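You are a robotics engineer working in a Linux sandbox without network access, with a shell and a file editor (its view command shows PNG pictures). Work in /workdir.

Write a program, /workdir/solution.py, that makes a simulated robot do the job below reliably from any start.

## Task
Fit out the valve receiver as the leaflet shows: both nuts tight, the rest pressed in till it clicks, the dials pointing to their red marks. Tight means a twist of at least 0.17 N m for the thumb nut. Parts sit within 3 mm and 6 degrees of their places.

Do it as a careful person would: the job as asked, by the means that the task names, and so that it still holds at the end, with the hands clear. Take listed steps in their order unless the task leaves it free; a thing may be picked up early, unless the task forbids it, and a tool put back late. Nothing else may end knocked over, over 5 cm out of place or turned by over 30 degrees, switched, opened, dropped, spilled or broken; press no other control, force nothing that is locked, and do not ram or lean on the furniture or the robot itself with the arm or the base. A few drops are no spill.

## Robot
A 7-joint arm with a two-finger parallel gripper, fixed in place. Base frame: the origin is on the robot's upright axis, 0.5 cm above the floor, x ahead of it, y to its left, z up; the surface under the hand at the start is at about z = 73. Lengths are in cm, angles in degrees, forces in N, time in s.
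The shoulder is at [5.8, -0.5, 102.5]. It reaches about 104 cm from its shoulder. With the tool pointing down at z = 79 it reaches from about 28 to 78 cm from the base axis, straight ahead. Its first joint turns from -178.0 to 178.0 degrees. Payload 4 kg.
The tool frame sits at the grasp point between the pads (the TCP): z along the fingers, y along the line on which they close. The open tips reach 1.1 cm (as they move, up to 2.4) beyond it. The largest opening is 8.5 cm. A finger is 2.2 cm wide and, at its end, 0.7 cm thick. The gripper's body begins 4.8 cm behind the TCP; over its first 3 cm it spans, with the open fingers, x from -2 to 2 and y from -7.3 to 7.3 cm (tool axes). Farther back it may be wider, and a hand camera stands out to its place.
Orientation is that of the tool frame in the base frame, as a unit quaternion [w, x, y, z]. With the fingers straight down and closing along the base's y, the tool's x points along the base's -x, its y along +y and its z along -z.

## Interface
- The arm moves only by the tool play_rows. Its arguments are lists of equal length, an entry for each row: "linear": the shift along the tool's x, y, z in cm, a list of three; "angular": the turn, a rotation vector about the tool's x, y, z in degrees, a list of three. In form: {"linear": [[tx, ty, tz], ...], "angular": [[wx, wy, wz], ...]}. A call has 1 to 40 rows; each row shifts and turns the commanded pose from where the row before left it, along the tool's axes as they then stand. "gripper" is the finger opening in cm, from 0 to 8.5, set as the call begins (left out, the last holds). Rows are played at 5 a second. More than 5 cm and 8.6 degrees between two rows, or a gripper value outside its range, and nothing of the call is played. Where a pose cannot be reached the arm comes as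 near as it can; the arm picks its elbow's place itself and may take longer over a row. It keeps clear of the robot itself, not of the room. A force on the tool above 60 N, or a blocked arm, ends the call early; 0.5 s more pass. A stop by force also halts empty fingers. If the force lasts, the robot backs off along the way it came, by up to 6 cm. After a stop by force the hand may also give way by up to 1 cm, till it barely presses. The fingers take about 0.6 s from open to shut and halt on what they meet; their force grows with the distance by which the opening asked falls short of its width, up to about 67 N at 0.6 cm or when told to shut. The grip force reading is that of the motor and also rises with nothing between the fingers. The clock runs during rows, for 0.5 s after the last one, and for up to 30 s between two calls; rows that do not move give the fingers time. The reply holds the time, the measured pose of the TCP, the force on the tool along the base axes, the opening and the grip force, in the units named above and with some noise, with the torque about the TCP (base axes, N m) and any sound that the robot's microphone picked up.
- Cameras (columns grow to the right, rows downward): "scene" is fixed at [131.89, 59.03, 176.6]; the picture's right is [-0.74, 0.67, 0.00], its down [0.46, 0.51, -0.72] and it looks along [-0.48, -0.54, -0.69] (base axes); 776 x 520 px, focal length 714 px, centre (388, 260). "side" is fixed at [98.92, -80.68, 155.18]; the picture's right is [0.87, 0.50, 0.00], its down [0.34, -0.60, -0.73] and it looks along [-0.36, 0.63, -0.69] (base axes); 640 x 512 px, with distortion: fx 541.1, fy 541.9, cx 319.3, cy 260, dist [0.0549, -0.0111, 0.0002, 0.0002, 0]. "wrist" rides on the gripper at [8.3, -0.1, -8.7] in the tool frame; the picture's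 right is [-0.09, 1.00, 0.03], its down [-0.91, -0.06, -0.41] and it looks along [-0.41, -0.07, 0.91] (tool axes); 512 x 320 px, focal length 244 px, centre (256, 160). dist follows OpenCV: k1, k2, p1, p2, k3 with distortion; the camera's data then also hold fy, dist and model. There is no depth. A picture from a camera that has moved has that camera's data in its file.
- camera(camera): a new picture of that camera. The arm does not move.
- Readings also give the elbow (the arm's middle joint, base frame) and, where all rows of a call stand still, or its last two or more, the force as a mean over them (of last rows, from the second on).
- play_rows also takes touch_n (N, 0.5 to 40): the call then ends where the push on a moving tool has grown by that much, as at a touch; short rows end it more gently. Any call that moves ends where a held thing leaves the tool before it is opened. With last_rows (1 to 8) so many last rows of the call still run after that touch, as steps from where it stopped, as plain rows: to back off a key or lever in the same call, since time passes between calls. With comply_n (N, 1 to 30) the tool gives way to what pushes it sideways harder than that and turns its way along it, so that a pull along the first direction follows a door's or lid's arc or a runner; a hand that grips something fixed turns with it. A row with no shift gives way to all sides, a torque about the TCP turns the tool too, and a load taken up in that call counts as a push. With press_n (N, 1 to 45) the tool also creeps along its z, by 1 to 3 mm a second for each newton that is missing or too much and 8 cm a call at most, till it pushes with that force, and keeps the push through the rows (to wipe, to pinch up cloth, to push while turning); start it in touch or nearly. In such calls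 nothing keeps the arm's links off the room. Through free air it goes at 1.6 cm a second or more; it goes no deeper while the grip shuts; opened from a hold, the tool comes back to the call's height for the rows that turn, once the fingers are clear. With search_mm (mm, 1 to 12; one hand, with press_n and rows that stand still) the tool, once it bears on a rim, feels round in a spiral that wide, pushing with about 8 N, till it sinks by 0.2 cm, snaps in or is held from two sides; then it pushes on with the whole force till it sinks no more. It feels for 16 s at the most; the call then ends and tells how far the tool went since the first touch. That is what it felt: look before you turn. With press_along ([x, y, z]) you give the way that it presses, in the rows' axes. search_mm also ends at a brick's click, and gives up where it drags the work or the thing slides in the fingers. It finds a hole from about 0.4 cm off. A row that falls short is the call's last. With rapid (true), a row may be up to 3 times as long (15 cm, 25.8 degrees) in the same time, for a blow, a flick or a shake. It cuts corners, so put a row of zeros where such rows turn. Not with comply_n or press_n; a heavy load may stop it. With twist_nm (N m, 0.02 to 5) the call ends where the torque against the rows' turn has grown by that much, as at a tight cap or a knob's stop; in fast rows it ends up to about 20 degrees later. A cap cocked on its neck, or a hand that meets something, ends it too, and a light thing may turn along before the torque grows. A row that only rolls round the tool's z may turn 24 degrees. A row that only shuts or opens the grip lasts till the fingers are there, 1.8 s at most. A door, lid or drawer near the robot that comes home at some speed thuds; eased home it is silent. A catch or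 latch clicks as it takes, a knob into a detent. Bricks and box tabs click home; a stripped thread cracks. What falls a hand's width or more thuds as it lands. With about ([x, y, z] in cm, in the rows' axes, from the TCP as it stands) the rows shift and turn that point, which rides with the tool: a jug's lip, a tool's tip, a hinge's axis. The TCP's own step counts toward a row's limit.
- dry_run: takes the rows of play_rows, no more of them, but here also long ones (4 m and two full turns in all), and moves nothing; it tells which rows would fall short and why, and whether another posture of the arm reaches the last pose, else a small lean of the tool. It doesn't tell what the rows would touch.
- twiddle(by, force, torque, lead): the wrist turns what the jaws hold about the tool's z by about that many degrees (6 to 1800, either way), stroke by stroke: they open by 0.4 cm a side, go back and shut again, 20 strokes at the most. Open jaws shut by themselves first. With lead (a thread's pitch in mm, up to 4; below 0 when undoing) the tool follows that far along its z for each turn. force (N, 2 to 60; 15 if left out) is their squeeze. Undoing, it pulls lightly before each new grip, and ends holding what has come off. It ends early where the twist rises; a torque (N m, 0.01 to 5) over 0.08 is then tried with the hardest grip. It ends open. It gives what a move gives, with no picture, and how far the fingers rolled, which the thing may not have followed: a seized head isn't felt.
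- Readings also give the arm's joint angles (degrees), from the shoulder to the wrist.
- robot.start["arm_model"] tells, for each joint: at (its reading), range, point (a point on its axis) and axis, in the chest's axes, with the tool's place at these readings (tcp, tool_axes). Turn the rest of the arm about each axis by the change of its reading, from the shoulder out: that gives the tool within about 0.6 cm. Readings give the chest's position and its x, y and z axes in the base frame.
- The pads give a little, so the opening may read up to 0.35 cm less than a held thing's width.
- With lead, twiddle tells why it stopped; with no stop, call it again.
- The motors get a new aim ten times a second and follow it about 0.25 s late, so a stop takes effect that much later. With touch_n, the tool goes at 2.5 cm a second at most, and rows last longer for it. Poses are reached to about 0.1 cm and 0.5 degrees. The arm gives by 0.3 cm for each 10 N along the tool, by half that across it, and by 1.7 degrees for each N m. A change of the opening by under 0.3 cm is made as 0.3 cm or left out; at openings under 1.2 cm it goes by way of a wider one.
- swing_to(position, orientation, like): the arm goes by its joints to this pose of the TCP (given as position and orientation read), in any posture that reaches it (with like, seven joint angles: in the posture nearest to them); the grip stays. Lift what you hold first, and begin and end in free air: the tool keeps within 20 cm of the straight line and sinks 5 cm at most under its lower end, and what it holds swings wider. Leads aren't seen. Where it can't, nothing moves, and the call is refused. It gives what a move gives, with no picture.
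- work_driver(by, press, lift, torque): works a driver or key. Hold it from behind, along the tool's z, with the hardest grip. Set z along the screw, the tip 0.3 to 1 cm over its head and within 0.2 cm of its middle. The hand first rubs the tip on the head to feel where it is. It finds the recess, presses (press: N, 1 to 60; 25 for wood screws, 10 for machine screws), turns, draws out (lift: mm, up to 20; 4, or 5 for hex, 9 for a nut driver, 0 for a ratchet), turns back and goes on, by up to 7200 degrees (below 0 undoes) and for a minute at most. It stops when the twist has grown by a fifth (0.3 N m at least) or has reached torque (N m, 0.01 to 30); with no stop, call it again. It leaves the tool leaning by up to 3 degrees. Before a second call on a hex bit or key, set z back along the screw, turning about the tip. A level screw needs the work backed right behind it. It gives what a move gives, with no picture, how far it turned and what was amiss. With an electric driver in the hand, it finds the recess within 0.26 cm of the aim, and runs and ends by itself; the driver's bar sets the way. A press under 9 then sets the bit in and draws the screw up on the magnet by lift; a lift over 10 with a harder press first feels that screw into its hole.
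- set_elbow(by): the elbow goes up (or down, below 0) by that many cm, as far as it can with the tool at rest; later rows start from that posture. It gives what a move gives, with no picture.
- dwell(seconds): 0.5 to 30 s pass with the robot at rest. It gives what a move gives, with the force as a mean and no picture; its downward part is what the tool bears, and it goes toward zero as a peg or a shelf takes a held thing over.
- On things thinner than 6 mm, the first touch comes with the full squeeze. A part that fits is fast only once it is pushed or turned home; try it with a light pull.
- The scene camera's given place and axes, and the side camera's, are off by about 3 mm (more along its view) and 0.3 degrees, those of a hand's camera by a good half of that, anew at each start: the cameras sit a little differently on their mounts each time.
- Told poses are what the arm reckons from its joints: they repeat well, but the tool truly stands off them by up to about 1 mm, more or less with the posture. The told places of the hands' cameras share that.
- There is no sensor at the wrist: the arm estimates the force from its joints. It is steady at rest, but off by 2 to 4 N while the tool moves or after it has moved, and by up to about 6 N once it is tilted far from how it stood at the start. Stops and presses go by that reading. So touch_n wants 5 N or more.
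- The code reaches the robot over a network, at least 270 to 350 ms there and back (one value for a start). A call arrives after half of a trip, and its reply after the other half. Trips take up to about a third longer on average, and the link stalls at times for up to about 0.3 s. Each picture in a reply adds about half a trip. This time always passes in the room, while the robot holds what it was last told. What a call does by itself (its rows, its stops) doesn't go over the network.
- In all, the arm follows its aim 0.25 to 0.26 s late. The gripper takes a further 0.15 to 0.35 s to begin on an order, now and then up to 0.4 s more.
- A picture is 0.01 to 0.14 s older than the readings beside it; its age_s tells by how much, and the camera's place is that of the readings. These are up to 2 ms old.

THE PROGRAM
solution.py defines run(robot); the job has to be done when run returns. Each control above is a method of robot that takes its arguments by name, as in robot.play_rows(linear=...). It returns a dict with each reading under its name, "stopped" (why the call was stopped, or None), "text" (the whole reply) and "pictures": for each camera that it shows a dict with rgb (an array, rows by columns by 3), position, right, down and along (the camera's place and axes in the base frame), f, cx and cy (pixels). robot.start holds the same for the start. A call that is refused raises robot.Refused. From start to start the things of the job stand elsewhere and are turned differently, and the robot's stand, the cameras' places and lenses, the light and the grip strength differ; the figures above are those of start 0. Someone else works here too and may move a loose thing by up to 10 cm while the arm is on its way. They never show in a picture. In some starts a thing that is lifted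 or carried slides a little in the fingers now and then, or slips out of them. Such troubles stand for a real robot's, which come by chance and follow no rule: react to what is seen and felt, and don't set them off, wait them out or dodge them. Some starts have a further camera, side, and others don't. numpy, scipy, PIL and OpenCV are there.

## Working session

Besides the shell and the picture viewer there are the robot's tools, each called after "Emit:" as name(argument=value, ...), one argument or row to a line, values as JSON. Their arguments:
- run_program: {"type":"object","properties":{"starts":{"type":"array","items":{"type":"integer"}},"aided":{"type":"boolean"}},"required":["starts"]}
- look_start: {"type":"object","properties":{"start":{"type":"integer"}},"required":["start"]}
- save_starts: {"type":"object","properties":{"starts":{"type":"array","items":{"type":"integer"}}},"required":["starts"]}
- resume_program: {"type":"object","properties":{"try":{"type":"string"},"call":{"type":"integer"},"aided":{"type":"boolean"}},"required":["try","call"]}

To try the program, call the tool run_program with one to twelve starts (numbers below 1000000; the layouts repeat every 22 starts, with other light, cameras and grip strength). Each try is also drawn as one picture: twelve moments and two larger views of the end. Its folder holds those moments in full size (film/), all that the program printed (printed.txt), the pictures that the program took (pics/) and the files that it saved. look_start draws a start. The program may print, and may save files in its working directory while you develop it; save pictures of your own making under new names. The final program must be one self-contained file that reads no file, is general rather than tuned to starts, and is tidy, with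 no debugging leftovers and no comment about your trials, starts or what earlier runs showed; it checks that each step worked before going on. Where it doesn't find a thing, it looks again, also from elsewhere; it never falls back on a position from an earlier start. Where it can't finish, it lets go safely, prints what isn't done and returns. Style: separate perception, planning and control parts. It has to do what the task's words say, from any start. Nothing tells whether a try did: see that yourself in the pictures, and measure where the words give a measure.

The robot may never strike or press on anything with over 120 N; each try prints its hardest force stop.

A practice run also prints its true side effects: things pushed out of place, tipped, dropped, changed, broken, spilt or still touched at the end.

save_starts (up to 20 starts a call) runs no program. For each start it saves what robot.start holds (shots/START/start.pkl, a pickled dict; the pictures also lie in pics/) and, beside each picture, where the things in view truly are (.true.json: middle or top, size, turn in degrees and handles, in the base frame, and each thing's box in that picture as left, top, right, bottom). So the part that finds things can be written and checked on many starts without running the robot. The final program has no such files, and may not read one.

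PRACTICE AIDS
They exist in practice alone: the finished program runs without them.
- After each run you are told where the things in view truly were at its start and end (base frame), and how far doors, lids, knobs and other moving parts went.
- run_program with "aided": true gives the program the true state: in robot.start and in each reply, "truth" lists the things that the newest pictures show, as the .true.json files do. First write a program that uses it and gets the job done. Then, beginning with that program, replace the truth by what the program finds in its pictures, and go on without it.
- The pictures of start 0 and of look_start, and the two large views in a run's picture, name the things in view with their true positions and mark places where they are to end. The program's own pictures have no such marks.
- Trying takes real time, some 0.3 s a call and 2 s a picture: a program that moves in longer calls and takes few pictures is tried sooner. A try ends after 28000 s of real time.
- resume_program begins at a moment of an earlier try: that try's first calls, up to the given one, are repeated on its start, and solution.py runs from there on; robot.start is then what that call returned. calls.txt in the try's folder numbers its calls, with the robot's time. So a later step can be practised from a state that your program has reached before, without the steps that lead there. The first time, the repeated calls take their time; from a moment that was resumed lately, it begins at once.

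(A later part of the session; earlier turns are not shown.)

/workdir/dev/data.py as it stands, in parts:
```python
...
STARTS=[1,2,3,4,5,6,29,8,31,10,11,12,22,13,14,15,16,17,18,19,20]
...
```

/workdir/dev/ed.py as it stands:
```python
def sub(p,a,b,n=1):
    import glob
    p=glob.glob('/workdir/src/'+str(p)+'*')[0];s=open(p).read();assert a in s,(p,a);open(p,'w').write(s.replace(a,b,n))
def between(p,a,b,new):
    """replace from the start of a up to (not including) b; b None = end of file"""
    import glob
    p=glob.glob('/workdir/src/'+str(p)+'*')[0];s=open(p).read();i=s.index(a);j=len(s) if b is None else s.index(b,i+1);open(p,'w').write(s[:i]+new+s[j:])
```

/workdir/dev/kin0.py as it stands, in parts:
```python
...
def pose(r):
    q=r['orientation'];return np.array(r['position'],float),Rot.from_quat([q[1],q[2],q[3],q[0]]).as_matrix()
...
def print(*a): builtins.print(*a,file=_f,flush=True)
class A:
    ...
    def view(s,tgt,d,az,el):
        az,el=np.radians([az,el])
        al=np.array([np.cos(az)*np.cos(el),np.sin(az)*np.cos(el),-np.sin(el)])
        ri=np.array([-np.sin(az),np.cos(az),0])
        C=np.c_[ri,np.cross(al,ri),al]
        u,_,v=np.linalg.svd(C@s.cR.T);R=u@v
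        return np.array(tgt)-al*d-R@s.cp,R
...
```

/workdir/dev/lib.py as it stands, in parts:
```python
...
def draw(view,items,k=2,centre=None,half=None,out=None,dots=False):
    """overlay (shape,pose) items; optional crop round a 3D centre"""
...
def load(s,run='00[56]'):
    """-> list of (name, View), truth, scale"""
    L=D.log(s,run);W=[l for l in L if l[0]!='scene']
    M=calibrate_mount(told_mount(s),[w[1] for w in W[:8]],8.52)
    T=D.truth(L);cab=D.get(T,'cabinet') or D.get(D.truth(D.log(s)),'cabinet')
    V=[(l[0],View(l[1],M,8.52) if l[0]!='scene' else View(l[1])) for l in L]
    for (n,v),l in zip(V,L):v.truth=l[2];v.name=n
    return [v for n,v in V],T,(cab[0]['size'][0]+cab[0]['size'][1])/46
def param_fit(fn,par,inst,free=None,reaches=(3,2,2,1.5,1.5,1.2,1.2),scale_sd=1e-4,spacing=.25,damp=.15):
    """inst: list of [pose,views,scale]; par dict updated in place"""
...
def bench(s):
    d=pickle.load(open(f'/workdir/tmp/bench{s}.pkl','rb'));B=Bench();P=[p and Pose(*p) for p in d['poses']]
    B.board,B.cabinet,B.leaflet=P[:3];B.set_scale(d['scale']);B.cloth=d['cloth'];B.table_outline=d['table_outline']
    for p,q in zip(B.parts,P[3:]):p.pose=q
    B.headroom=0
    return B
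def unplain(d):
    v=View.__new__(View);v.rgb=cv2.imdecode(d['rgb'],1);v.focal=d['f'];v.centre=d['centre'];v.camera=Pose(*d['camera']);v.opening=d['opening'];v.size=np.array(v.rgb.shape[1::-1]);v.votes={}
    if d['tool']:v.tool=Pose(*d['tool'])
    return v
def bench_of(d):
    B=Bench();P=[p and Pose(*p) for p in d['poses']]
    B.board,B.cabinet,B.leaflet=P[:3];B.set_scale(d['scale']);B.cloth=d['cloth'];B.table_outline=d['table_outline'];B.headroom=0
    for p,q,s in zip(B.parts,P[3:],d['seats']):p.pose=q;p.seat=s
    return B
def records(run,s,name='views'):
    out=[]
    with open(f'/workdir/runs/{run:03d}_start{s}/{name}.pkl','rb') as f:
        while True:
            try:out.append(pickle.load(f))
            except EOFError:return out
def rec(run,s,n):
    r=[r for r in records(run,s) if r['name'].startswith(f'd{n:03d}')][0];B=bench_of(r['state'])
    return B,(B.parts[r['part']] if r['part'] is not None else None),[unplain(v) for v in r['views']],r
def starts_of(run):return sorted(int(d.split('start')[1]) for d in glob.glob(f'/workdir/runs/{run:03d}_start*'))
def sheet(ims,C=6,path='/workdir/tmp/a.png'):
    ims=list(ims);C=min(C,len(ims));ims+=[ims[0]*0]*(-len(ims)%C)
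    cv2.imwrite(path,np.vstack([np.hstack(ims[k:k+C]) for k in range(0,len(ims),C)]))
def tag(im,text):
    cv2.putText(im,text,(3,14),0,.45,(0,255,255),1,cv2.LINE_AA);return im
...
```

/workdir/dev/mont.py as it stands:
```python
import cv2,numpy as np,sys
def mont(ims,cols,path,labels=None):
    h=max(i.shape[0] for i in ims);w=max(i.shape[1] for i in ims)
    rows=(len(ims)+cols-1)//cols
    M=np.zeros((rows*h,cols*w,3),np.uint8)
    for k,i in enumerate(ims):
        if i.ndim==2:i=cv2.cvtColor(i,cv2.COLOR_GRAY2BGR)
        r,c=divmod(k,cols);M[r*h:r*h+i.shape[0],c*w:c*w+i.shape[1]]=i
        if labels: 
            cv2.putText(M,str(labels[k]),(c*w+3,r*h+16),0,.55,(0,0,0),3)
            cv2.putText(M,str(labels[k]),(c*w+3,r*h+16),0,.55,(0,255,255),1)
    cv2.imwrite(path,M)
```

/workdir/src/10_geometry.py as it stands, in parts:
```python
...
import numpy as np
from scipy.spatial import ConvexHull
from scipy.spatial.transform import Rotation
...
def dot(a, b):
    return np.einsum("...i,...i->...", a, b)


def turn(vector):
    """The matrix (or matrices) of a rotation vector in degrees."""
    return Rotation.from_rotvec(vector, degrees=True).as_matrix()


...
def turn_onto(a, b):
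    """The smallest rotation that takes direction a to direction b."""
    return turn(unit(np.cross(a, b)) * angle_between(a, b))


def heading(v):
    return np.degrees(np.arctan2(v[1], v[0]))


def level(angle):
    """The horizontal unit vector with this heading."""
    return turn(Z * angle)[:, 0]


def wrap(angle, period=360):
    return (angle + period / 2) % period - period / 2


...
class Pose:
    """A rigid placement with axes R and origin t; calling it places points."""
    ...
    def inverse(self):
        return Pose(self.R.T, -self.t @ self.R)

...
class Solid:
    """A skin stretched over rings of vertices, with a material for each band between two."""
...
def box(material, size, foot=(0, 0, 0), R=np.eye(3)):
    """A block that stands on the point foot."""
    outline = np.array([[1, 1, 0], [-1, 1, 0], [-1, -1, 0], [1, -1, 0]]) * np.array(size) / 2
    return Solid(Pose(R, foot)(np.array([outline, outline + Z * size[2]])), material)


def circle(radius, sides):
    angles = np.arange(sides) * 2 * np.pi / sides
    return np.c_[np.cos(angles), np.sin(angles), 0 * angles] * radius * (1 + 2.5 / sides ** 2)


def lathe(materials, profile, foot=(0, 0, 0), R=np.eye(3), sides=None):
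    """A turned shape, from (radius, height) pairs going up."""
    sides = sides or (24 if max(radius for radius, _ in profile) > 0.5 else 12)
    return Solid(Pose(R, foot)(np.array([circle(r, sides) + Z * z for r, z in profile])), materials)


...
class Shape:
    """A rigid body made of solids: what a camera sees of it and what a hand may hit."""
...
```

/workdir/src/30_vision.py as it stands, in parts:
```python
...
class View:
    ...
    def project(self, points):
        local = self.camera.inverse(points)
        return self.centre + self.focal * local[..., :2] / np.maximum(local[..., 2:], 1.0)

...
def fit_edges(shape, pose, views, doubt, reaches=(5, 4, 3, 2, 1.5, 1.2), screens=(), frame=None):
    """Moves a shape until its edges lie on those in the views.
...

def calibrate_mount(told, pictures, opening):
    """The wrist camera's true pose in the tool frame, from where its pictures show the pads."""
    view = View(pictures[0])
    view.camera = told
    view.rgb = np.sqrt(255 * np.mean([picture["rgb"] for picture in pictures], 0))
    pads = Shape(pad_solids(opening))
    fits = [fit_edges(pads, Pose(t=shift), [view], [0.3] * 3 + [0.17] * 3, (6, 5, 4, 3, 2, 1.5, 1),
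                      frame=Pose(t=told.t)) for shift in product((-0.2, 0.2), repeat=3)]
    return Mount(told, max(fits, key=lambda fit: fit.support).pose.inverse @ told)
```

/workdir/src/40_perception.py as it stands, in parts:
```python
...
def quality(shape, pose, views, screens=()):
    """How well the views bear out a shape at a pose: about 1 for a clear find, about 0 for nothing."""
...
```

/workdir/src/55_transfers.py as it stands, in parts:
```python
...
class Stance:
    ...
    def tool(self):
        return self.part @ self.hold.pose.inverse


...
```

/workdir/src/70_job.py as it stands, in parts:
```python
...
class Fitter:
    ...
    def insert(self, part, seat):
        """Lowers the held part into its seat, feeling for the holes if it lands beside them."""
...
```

View /workdir/tmp/a.png

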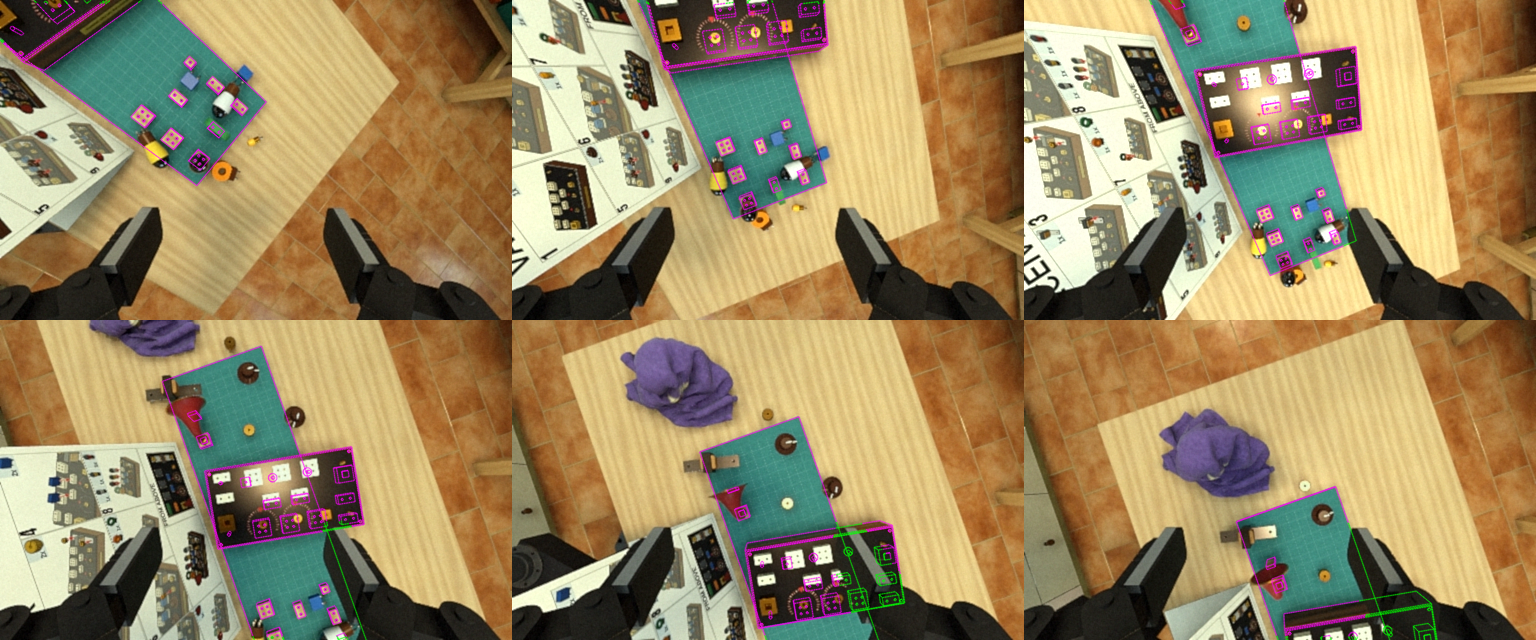

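```bash
cd /workdir && cat > tmp/pins.py <<'E'
import sys;sys.path.insert(0,'/workdir/dev')
from lib import *
ims=[];n=0
for s in (1,2,3,8,10,14,18):
    seen=set()
    for r in records(9,s):
        if 'valve' not in r['name']:continue
        t=r['name'].split('_')[1]
        if t not in('inspect','lifted','seat') or (t,r['part']) in seen or len({p for _,p in seen}|{r['part']})>2:continue
        B=bench_of(r['state']);p=B.parts[r['part']]
        if not p.pose:continue
        seen.add((t,r['part']))
        for v in r['views']:
            v=unplain(v);ims.append(tag(draw(v,[],centre=p.pose(-.3*Z),half=2,out=150),f"{s}:{r['name'][1:9]}"))
sheet(ims,10)
E
python tmp/pins.py
```

```text
(no output)
```

View /workdir/tmp/a.png

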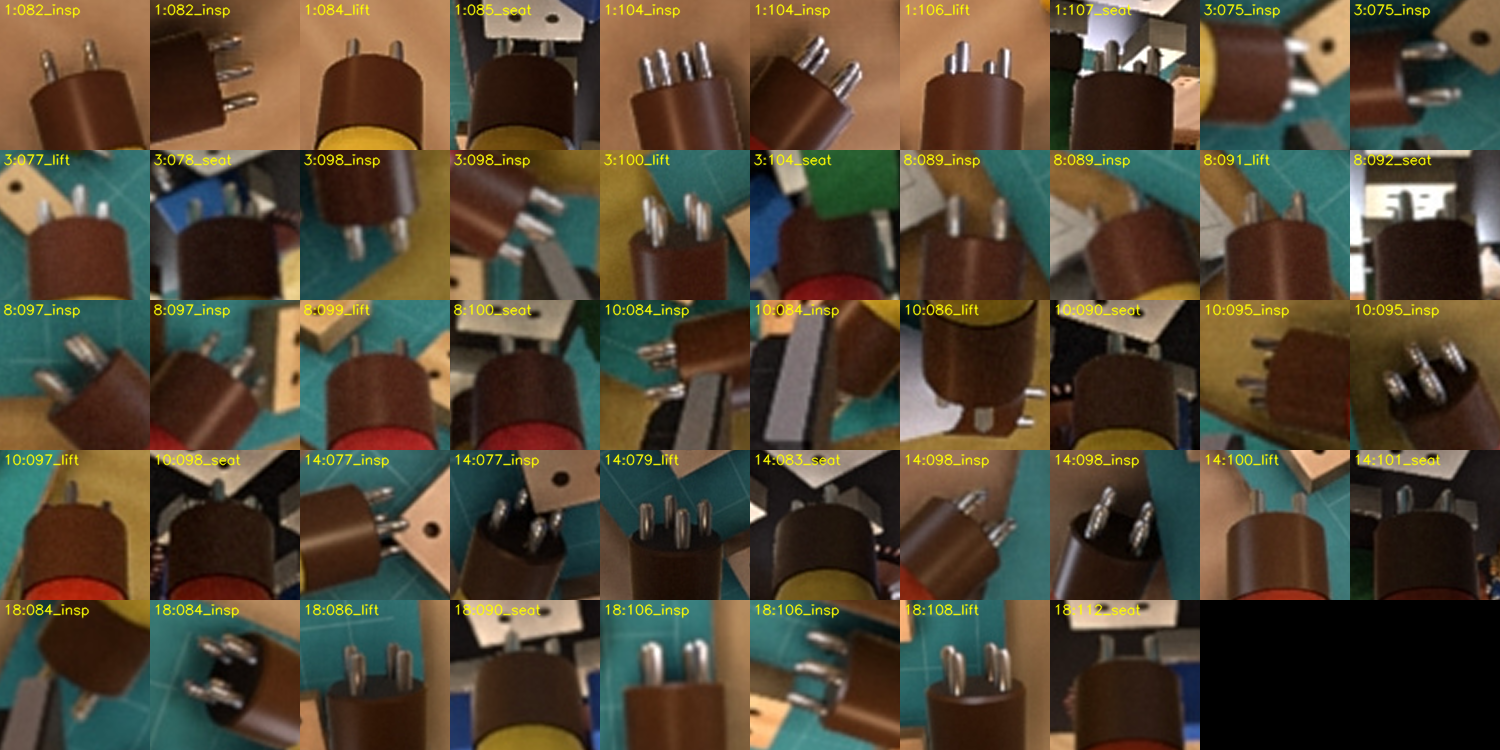

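```bash
cd /workdir && python - <<'E'
import sys;sys.path.insert(0,'dev')
from ed import *
sub(30,'''def calibrate_mount(''','''ROLLS = np.arange(-45, 45)


def pin_marks(shape, pose, view):
    """For each of the ROLLS about its axis, by how much a valve's pins cover pixels unlike those round them."""
    def covered(clouds):
        mask = np.zeros((96, 96), np.uint8)
        for cloud in clouds:
            cv2.fillConvexPoly(mask, cv2.convexHull(np.int32(16 * (zoom * view.project(cloud) + offset))), 1, shift=4)
        return mask

    body, *prongs = (solid.rings.reshape(-1, 3) for solid in shape.solids)
    middle = pose(-0.4 * Z)
    zoom = 24 * view.camera.inverse(middle)[2] / view.focal
    offset = 48 - zoom * view.project(middle)
    tones, shown = (cv2.warpAffine(image, np.c_[zoom * np.eye(2), offset], (96, 96))
                    for image in (view.tones, np.float32(~view.finger_mask)))
    masks = np.array([covered(pose(prong @ R.T) for prong in prongs) for R in turn(np.outer(ROLLS, Z))])
    swept = masks.max(0) * (shown > 0.9)
    if pose.inverse(view.camera.t)[2] > 0:
        swept *= 1 - covered([pose(body)])
    border = cv2.dilate(swept, np.ones((9, 9))) > cv2.dilate(swept, np.ones((5, 5)))
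    if swept.sum() < 100:
        return np.zeros(len(ROLLS))
    features = np.dstack([tones, *np.mgrid[:96, :96] * 0.0006])
    strange = cKDTree(features[border]).query(features[swept > 0], [8])[0][:, 0]
    strange = strange / (strange + 0.06)
    return masks[:, swept > 0] @ (strange - np.percentile(strange, [15, 85]).mean()) / 100


def calibrate_mount(''')
sub(10,'import ConvexHull','import ConvexHull, cKDTree')
E
cat > dev/testroll.py <<'E'
from lib import *
import lib
cases=[]
run=int(sys.argv[1]) if sys.argv[1:] else 9
for s in starts_of(run):
    try:R=[r for r in records(run,s) if 'valve' in r['name']]
    except FileNotFoundError:continue
    for k,r in enumerate(R):
        if 'lifted' in r['name'] and k+1<len(R) and 'seat' in R[k+1]['name']:cases.append((s,R[k-2],R[k-1],r,R[k+1]))
ims=[]
for s,ins,hov,lif,seat in cases:
    B=bench_of(seat['state']);p=B.parts[seat['part']];v=unplain(seat['views'][0])
    t=[t for t in seat['truth'] if p.kind.name in t['name']]
    if not t or t[0]['tilt']>12:continue
    x=v.tool.R.T@turn_onto(Z,p.pose.axis)@level(t[0]['yaw']);x=unplain(lif['views'][0]).tool.R@x
    out=[];tot=0
    for r in (ins,hov,lif):
        B=bench_of(r['state']);p=B.parts[r['part']]
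        pose=p.pose@Pose(turn(Z*heading(x@p.pose.R)))
        for v in map(unplain,r['views']):
            f=fit_edges(p.shape,pose,[v],[.1,.1,.1,1,1,.001],(2,1.5,1.2)).pose
            m=pin_marks(p.shape,f,v);tot=tot+m
            out.append('%4d (%.2f)'%(ROLLS[m.argmax()],np.ptp(m)))
            ims.append(tag(draw(v,[(p.shape,f@Pose(turn(Z*ROLLS[m.argmax()])))],centre=pose(-.3*Z),half=2,out=150),f"{s}:{r['name'][1:4]} {ROLLS[m.argmax()]}"))
    print(s,lif['name'],'old %4.0f'%wrap(-heading(x@p.pose.R),90),*out,'all',ROLLS[tot.argmax()])
sheet(ims[:72],12)
E
cd dev && python testroll.py
```

```text
1 d084_lifted_goldvalve old    3    8 (0.77)   -1 (0.58)    2 (0.61)    6 (0.60) all 2
1 d095_lifted_goldvalve old  -18   -5 (0.63)  -19 (0.88)   -2 (0.49)   -1 (0.53) all -4
1 d106_lifted_redvalve old   -1   -1 (0.53)   -1 (1.09)   -1 (0.87)   -4 (0.85) all -1
1 d117_lifted_redvalve old   -1    0 (0.99)   -2 (1.99)   -2 (0.67)    1 (0.93) all -2
1 d128_lifted_silvervalve old    2    1 (0.94)    0 (1.46)   -4 (0.57)   -2 (0.66) all 0
1 d139_lifted_silvervalve old   -3   -5 (0.62)    0 (0.60)   -2 (0.54)   -2 (0.67) all -2
3 d077_lifted_goldvalve old    3    2 (0.53)   10 (0.47)    1 (0.69)    2 (0.78) all 2
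3 d088_lifted_goldvalve old    2    1 (0.70)   -6 (0.52)   -2 (0.59)    0 (0.82) all 1
3 d103_lifted_redvalve old   15   -2 (1.02)   -3 (1.07)   -2 (0.84)   -4 (0.79) all -2
3 d114_lifted_redvalve old   -4   -7 (0.74)   -3 (1.19)   -6 (0.49)   -7 (0.67) all -5
3 d122_lifted_silvervalve old   -2  -45 (0.00)  -45 (0.00)   28 (0.04)   -3 (0.15) all -3
8 d091_lifted_goldvalve old   15   -7 (0.48)    1 (0.45)   -1 (0.53)   -5 (0.51) all -3
8 d099_lifted_redvalve old   -5   -1 (0.80)    0 (0.87)    3 (0.55)  -14 (0.17) all 0
8 d110_lifted_redvalve old   -5    0 (0.73)   -2 (1.55)   -4 (0.67)    6 (0.26) all -1
8 d124_lifted_silvervalve old   -1    2 (0.77)   -4 (0.71)    1 (0.48)   -3 (0.35) all -2
10 d089_lifted_goldvalve old    3    2 (0.63)    1 (1.24)    2 (0.61)    1 (0.79) all 2
10 d097_lifted_redvalve old    2    1 (0.49)    2 (1.71)    0 (0.56)    0 (0.41) all 0
10 d105_lifted_silvervalve old   -3    7 (0.66)    0 (0.84)    5 (0.91)    6 (0.81) all 2
14 d082_lifted_goldvalve old    4    3 (0.57)   -1 (0.87)    1 (0.73)    1 (0.62) all 1
14 d093_lifted_goldvalve old   12    1 (0.76)   -1 (1.21)    0 (0.74)   -1 (0.62) all 0
14 d100_lifted_redvalve old   -7    6 (0.70)   -7 (1.05)   -3 (0.41)   -8 (0.54) all -3
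14 d115_lifted_silvervalve old   -9   -2 (0.94)    2 (0.50)   -7 (0.34)   -5 (0.51) all -2
14 d126_lifted_silvervalve old   20    4 (0.73)    2 (0.74)   -6 (0.31)   -4 (0.48) all 2
18 d089_lifted_goldvalve old   33   -1 (0.53)   -4 (0.86)   -2 (0.87)    1 (0.79) all -1
18 d100_lifted_goldvalve old    7   -1 (0.87)    2 (0.43)   -1 (0.84)   -4 (0.86) all -1
18 d111_lifted_redvalve old    6    1 (0.80)    2 (1.00)    2 (1.00)    1 (1.04) all 1
18 d122_lifted_redvalve old    9   -6 (0.45)    1 (1.03)    1 (0.38)    1 (0.26) all 0
18 d129_lifted_silvervalve old   -2  -45 (0.00)    6 (0.06)   14 (0.04)   -2 (0.34) all -2
```

View /workdir/tmp/a.png

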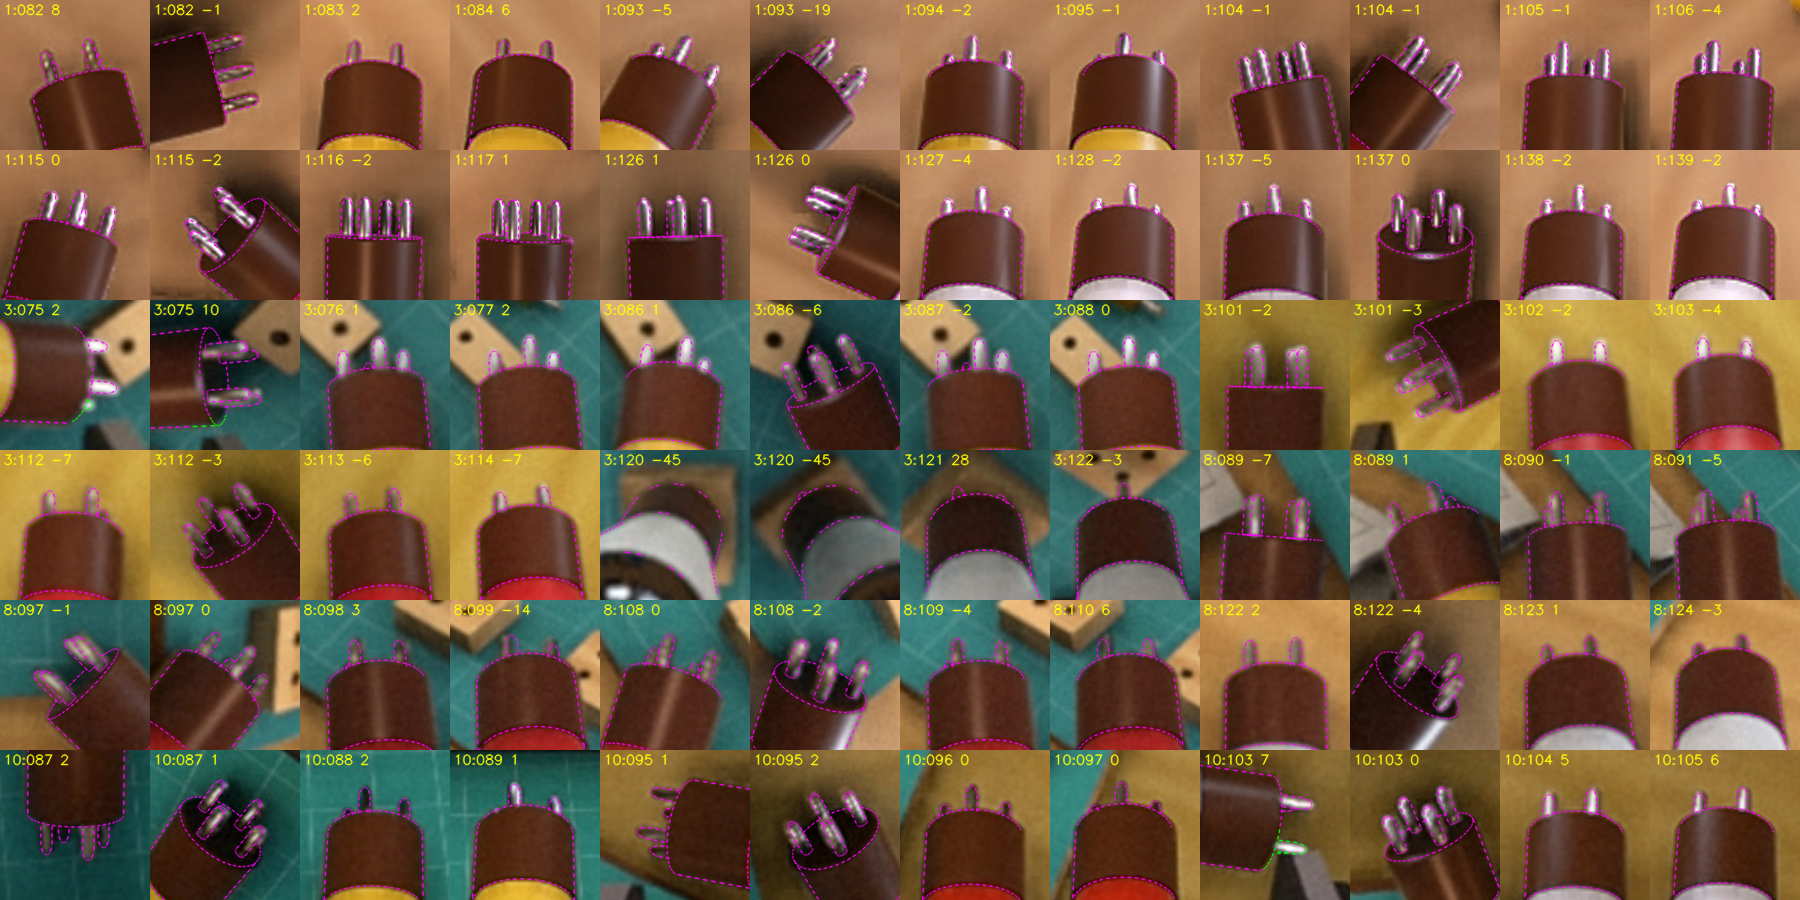

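```bash
cd /workdir && python - <<'E'
import sys;sys.path.insert(0,'dev')
from ed import *
between(30,'''    strange = cKDTree''','''def calibrate_mount''','''    distances = cKDTree(features[border]).query(features[swept > 0], [8])[0][:, 0]
    strange = distances / (distances + PP[0])
    votes = np.zeros((96, 96), np.float32)
    votes[swept > 0] = (strange - np.percentile(strange, [15, 85]).mean()) / 100
    return np.max([np.tensordot(masks, np.roll(votes, shift, (0, 1))) - PP[1] * dot(shift, shift)
                   for shift in product(range(-2, 3), repeat=2)], 0)


PP = [0.06, 0.02]
''')
E
cat > dev/testroll.py <<'E'
from lib import *
import lib
cases=[]
run=int(sys.argv[1]) if sys.argv[1:] else 9
for s in starts_of(run):
    try:R=[r for r in records(run,s) if 'valve' in r['name']]
    except FileNotFoundError:continue
    for k,r in enumerate(R):
        if 'lifted' in r['name'] and k+1<len(R) and 'seat' in R[k+1]['name']:cases.append((s,R[k-2],R[k-1],r,R[k+1]))
C=[]
for s,ins,hov,lif,seat in cases:
    B=bench_of(seat['state']);p=B.parts[seat['part']];v=unplain(seat['views'][0])
    t=[t for t in seat['truth'] if p.kind.name in t['name']]
    if not t or t[0]['tilt']>12:continue
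    x=v.tool.R.T@turn_onto(Z,p.pose.axis)@level(t[0]['yaw']);x=unplain(lif['views'][0]).tool.R@x
    c=[]
    for r in (ins,hov,lif):
        B=bench_of(r['state']);p=B.parts[r['part']]
        pose=p.pose@Pose(turn(Z*heading(x@p.pose.R)))
        for v in map(unplain,r['views']):
            c.append((p.shape,fit_edges(p.shape,pose,[v],[.1,.1,.1,1,1,.001],(2,1.5,1.2)).pose,v,pose))
    C.append(c)
for pp in product((.03,.06,.12),(.005,.02,.06)):
  for raw in (0,1):
    lib.PP[:]=pp
    M=np.array([[pin_marks(a,d if raw else b,v) for a,b,v,d in c] for c in C]);e=ROLLS[M.sum(1).argmax(1)];e1=ROLLS[M.argmax(2)][np.ptp(M,axis=2)>.1]
    print(pp,raw,'all rms %.1f max %d'%(np.sqrt((e**2).mean()),abs(e).max()),'single mean %.1f'%abs(e1).mean(),e if pp==(.06,.02) else '')
E
cd dev && python testroll.py
```

```text
(0.03, 0.005) 0 all rms 1.7 max 4 single mean 2.4 
(0.03, 0.005) 1 all rms 2.3 max 7 single mean 3.0 
(0.03, 0.02) 0 all rms 2.2 max 5 single mean 2.8 
(0.03, 0.02) 1 all rms 2.8 max 7 single mean 3.3 
(0.03, 0.06) 0 all rms 2.3 max 5 single mean 3.0 
(0.03, 0.06) 1 all rms 2.9 max 7 single mean 3.6 
(0.06, 0.005) 0 all rms 1.7 max 3 single mean 2.4 
(0.06, 0.005) 1 all rms 2.2 max 6 single mean 3.0 
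(0.06, 0.02) 0 all rms 2.1 max 5 single mean 2.7 [ 3 -4 -1 -2  0 -2  1  1 -2 -5 -3 -2  2 -1 -2  2  0  0  2  1 -3 -3  2 -1 -1  1  0 -2]
(0.06, 0.02) 1 all rms 2.7 max 7 single mean 3.2 [ 3 -4 -1 -2  0 -2  4  1 -2 -5 -3 -4  1 -1 -2  2  1  2  4 -2  0  0  2 -1  7  2  0 -2]
(0.06, 0.06) 0 all rms 2.0 max 5 single mean 3.0 
(0.06, 0.06) 1 all rms 2.9 max 7 single mean 3.5 
(0.12, 0.005) 0 all rms 1.9 max 4 single mean 2.5 
(0.12, 0.005) 1 all rms 2.4 max 6 single mean 2.8 
(0.12, 0.02) 0 all rms 2.1 max 4 single mean 2.8 
(0.12, 0.02) 1 all rms 2.6 max 6 single mean 3.3 
(0.12, 0.06) 0 all rms 2.1 max 5 single mean 2.8 
(0.12, 0.06) 1 all rms 3.3 max 8 single mean 3.6 
```

```bash
cd /workdir && python - <<'E'
import sys;sys.path.insert(0,'dev')
from ed import *
sub(30,'PP[0]','0.06');sub(30,'PP[1]','0.004');sub(30,'product(range(-2, 3), repeat=2)], 0)','product(range(-3, 4), repeat=2)], 0)')
sub(30,'PP = [0.06, 0.02]\n','''def fit_roll(shape, pose, views, trust=0.0):
    """A valve's pose, turned about its axis to where the views show its pins; trust speaks for the given turn."""
    marks = -np.minimum((ROLLS / 15) ** 2, trust + 0.001)
    for view in views:
        marks += pin_marks(shape, fit_edges(shape, pose, [view], [0.1, 0.1, 0.1, 1, 1, 0.001], (2, 1.5, 1.2)).pose, view)
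    return pose @ Pose(turn(Z * ROLLS[marks.argmax()]))


''')
E
cat dev/slides.py dev/errs.py; cd dev; python slides.py 9 | tail -30
```

```text
import sys;sys.path.insert(0,'dev')
from lib import *
run=int(sys.argv[1])
for s in starts_of(run):
    if not os.path.exists(f'runs/{run:03d}_start{s}/views.pkl'):continue
    ref=None;out=[]
    for r in records(run,s):
        tag=r['name'].split('_')[1]
        if tag not in('lifted','seat') or not r['truth']:continue
        key={'orangecoil':'orange','greencoil':'green','pilotlight':'pilot','thumbnut':'nut'}.get(r['name'].split('_')[2],r['name'].split('_')[2].replace('valve',' valve'))
        tool=Pose(*r['views'][0]['tool']);ts=[t for t in r['truth'] if key in t['name']]
        if not ts:continue
        t=min(ts,key=lambda t:norm(t['centre']-tool.t));c=tool.inverse(np.array(t['centre']))
        if tag=='seat' and norm(c-ref)>.22:out.append(f"{r['name']} {(c-ref).round(1)}")
        ref=c
    print(s,out)
import sys;sys.path.insert(0,'dev')
from lib import *
from collections import defaultdict
run=int(sys.argv[1]);E=defaultdict(list)
for s in starts_of(run):
    if not os.path.exists(f'runs/{run:03d}_start{s}/views.pkl'):continue
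    R=records(run,s);B0=bench_of(R[0]['state']);cs=[t for r in R for t in r['truth'] or [] if 'cabinet' in t['name']]
    print(s,'scale est %.4f true %.4f'%(B0.scale,np.mean([(t['size'][0]+t['size'][1])/46 for t in cs[:1]])),cs[0]['size'])
    for r in R:
        tag=r['name'].split('_')[1]
        if tag not in('inspect','hover','lifted','stuck','seat') or not r['truth']:continue
        P=r['state']['poses'][3+r['part']]
        if not P:continue
        p=B0.parts[r['part']];p.pose=Pose(*P)
        key={'orange coil':'orange','green coil':'green','pilot light':'pilot','thumb nut':'nut'}.get(p.kind.name,p.kind.name)
        ts=[t for t in r['truth'] if key in t['name']]
        if not ts:continue
        t=min(ts,key=lambda t:norm(t['centre']-p.middle));e=t['centre']-p.middle
        v=r['views'][-1];cam=Pose(*v['camera']);tool=Pose(*v['tool']);ray=unit(p.middle-cam.t);M=np.array([ray,np.cross(tool.R[:,1],ray),tool.R[:,1],Z])
        if norm(e)<.4:E[p.kind.name.split()[-1],tag].append(M@e)
        c=[t for t in r['truth'] if 'cabinet' in t['name']]
        if tag=='seat' and c:E['cab%d'%s,tag].append(M@(c[0]['centre']-Pose(*r['state']['poses'][1])(B0.cabinet_shape.middle)))
for k in sorted(E):
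    e=np.array(E[k]);print(k,len(e),'ray,up,side,z',e.mean(0).round(2),e.std(0).round(2))
```

```bash
cd /workdir; cat > tmp/horn.py <<'E'
import sys;sys.path.insert(0,'/workdir/dev')
from lib import *
ims=[];n=0
for s in (1,3,8,10,14,18):
    seen=set()
    for r in records(9,s):
        if 'horn' not in r['name']:continue
        t=r['name'].split('_')[1]
        if t not in('inspect','lifted','seat') or t in seen:continue
        B=bench_of(r['state']);p=B.parts[r['part']]
        if not p.pose:continue
        seen.add(t)
        for v in r['views']:
            v=unplain(v);ims.append(tag(draw(v,[(p.shape,p.pose)],centre=p.middle,half=7.5,out=300),f"{s}:{r['name'][1:9]}"))
sheet(ims[:18],6)
E
python tmp/horn.py
```

```text
(no output)
```

View /workdir/tmp/a.png

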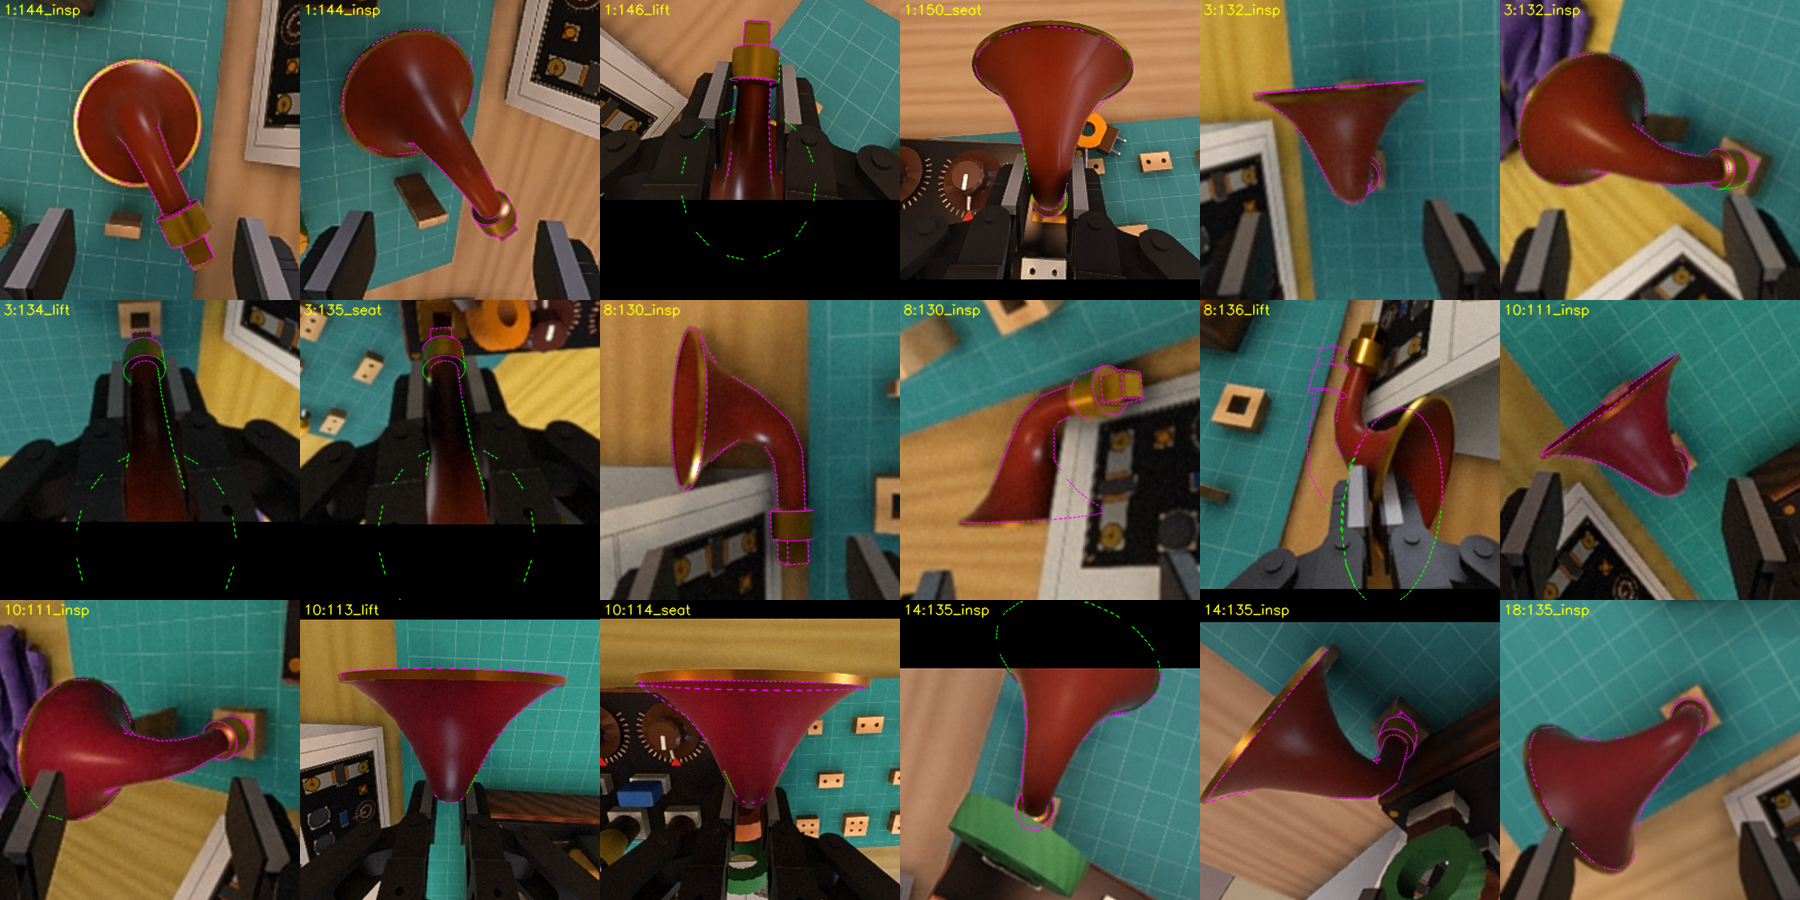

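```bash
cd /workdir && cat > tmp/horn2.py <<'E'
import sys;sys.path.insert(0,'/workdir/dev')
from lib import *
def fn(p):
    st = [(0, 1.4, 0, p['r0']), (0, 3, 2, p['r0']), (p['x1'], 4.3, 20, p['r1']), (p['x2'], 5.4, 45, p['r2']),(1.45,p['z25'],60,p['r25']),
                (2.4, p['z3'], 72, p['r3']), (3.6, p['z4'], 86, p['r4']), (4.5, p['z'], 90, p['r5']), (p['x6'], p['z'], 90, p['r6']),
                (p['x7'], p['z'], 90, p['r7']), (p['x8'], p['z'], 90, p['r7']+.02)]
    neck = Solid([Pose(turn(Y * bend), (x, 0, z))(circle(radius, 24)) for x, z, bend, radius in st], ["maroon"]*8+["brass"]*2)
    return [neck, lathe("brass", [(p['c'], 0), (p['c'], 1.4)]), box("brass", (1.16, 1.16, 1.2), (0, 0, -1.2))]
par=dict(r0=.7,x1=.12,r1=.79,x2=.66,r2=.92,z25=5.95,r25=1.1,z3=6.3,r3=1.33,z4=6.33,r4=1.9,z=6.35,r5=2.6,x6=5.2,r6=3.5,x7=5.4,r7=3.8,x8=5.53,c=1.08)
inst=[]
for s in (1,3,8,10,14,18):
    n=0
    for r in records(9,s):
        if 'inspect_horn' not in r['name']:continue
        B=bench_of(r['state']);p=B.parts[r['part']]
        if not p.pose or n>1:continue
        V=[unplain(v) for v in r['views']];n+=1
        if quality(p.shape,p.pose,V)>.6:inst.append([p.pose,V,B.scale])
for s,n in ((10,113),(1,150)):
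    B,p,V,r=rec(9,s,n);inst.append([p.pose,V,B.scale])
for s in D.STARTS[::2]:
    V,T,sc=load(s);B=bench(s);p=B.parts[-1];V=[v for v in V if 'horn' in v.name]
    if p.pose and V:inst.append([p.pose,V,B.scale])
print(len(inst))
param_fit(fn,par,inst,reaches=(4,3,2,2,1.5,1.5,1.2,1.2),damp=.05)
sheet([draw(v,[(Shape(fn(par),s),p)],centre=p(np.array([2,0,4.])),half=7.5,out=360) for p,V,s in inst[:10] for v in V][:15],5)
E
python tmp/horn2.py
```

```text
17
{'r0': 0.71, 'x1': 0.177, 'r1': 0.815, 'x2': 0.764, 'r2': 0.932, 'z25': 5.806, 'r25': 1.092, 'z3': 6.159, 'r3': 1.356, 'z4': 6.295, 'r4': 1.878, 'z': 6.269, 'r5': 2.512, 'x6': 5.333, 'r6': 3.69, 'x7': 5.471, 'r7': 3.887, 'x8': 5.516, 'c': 1.074} support 0.463
```

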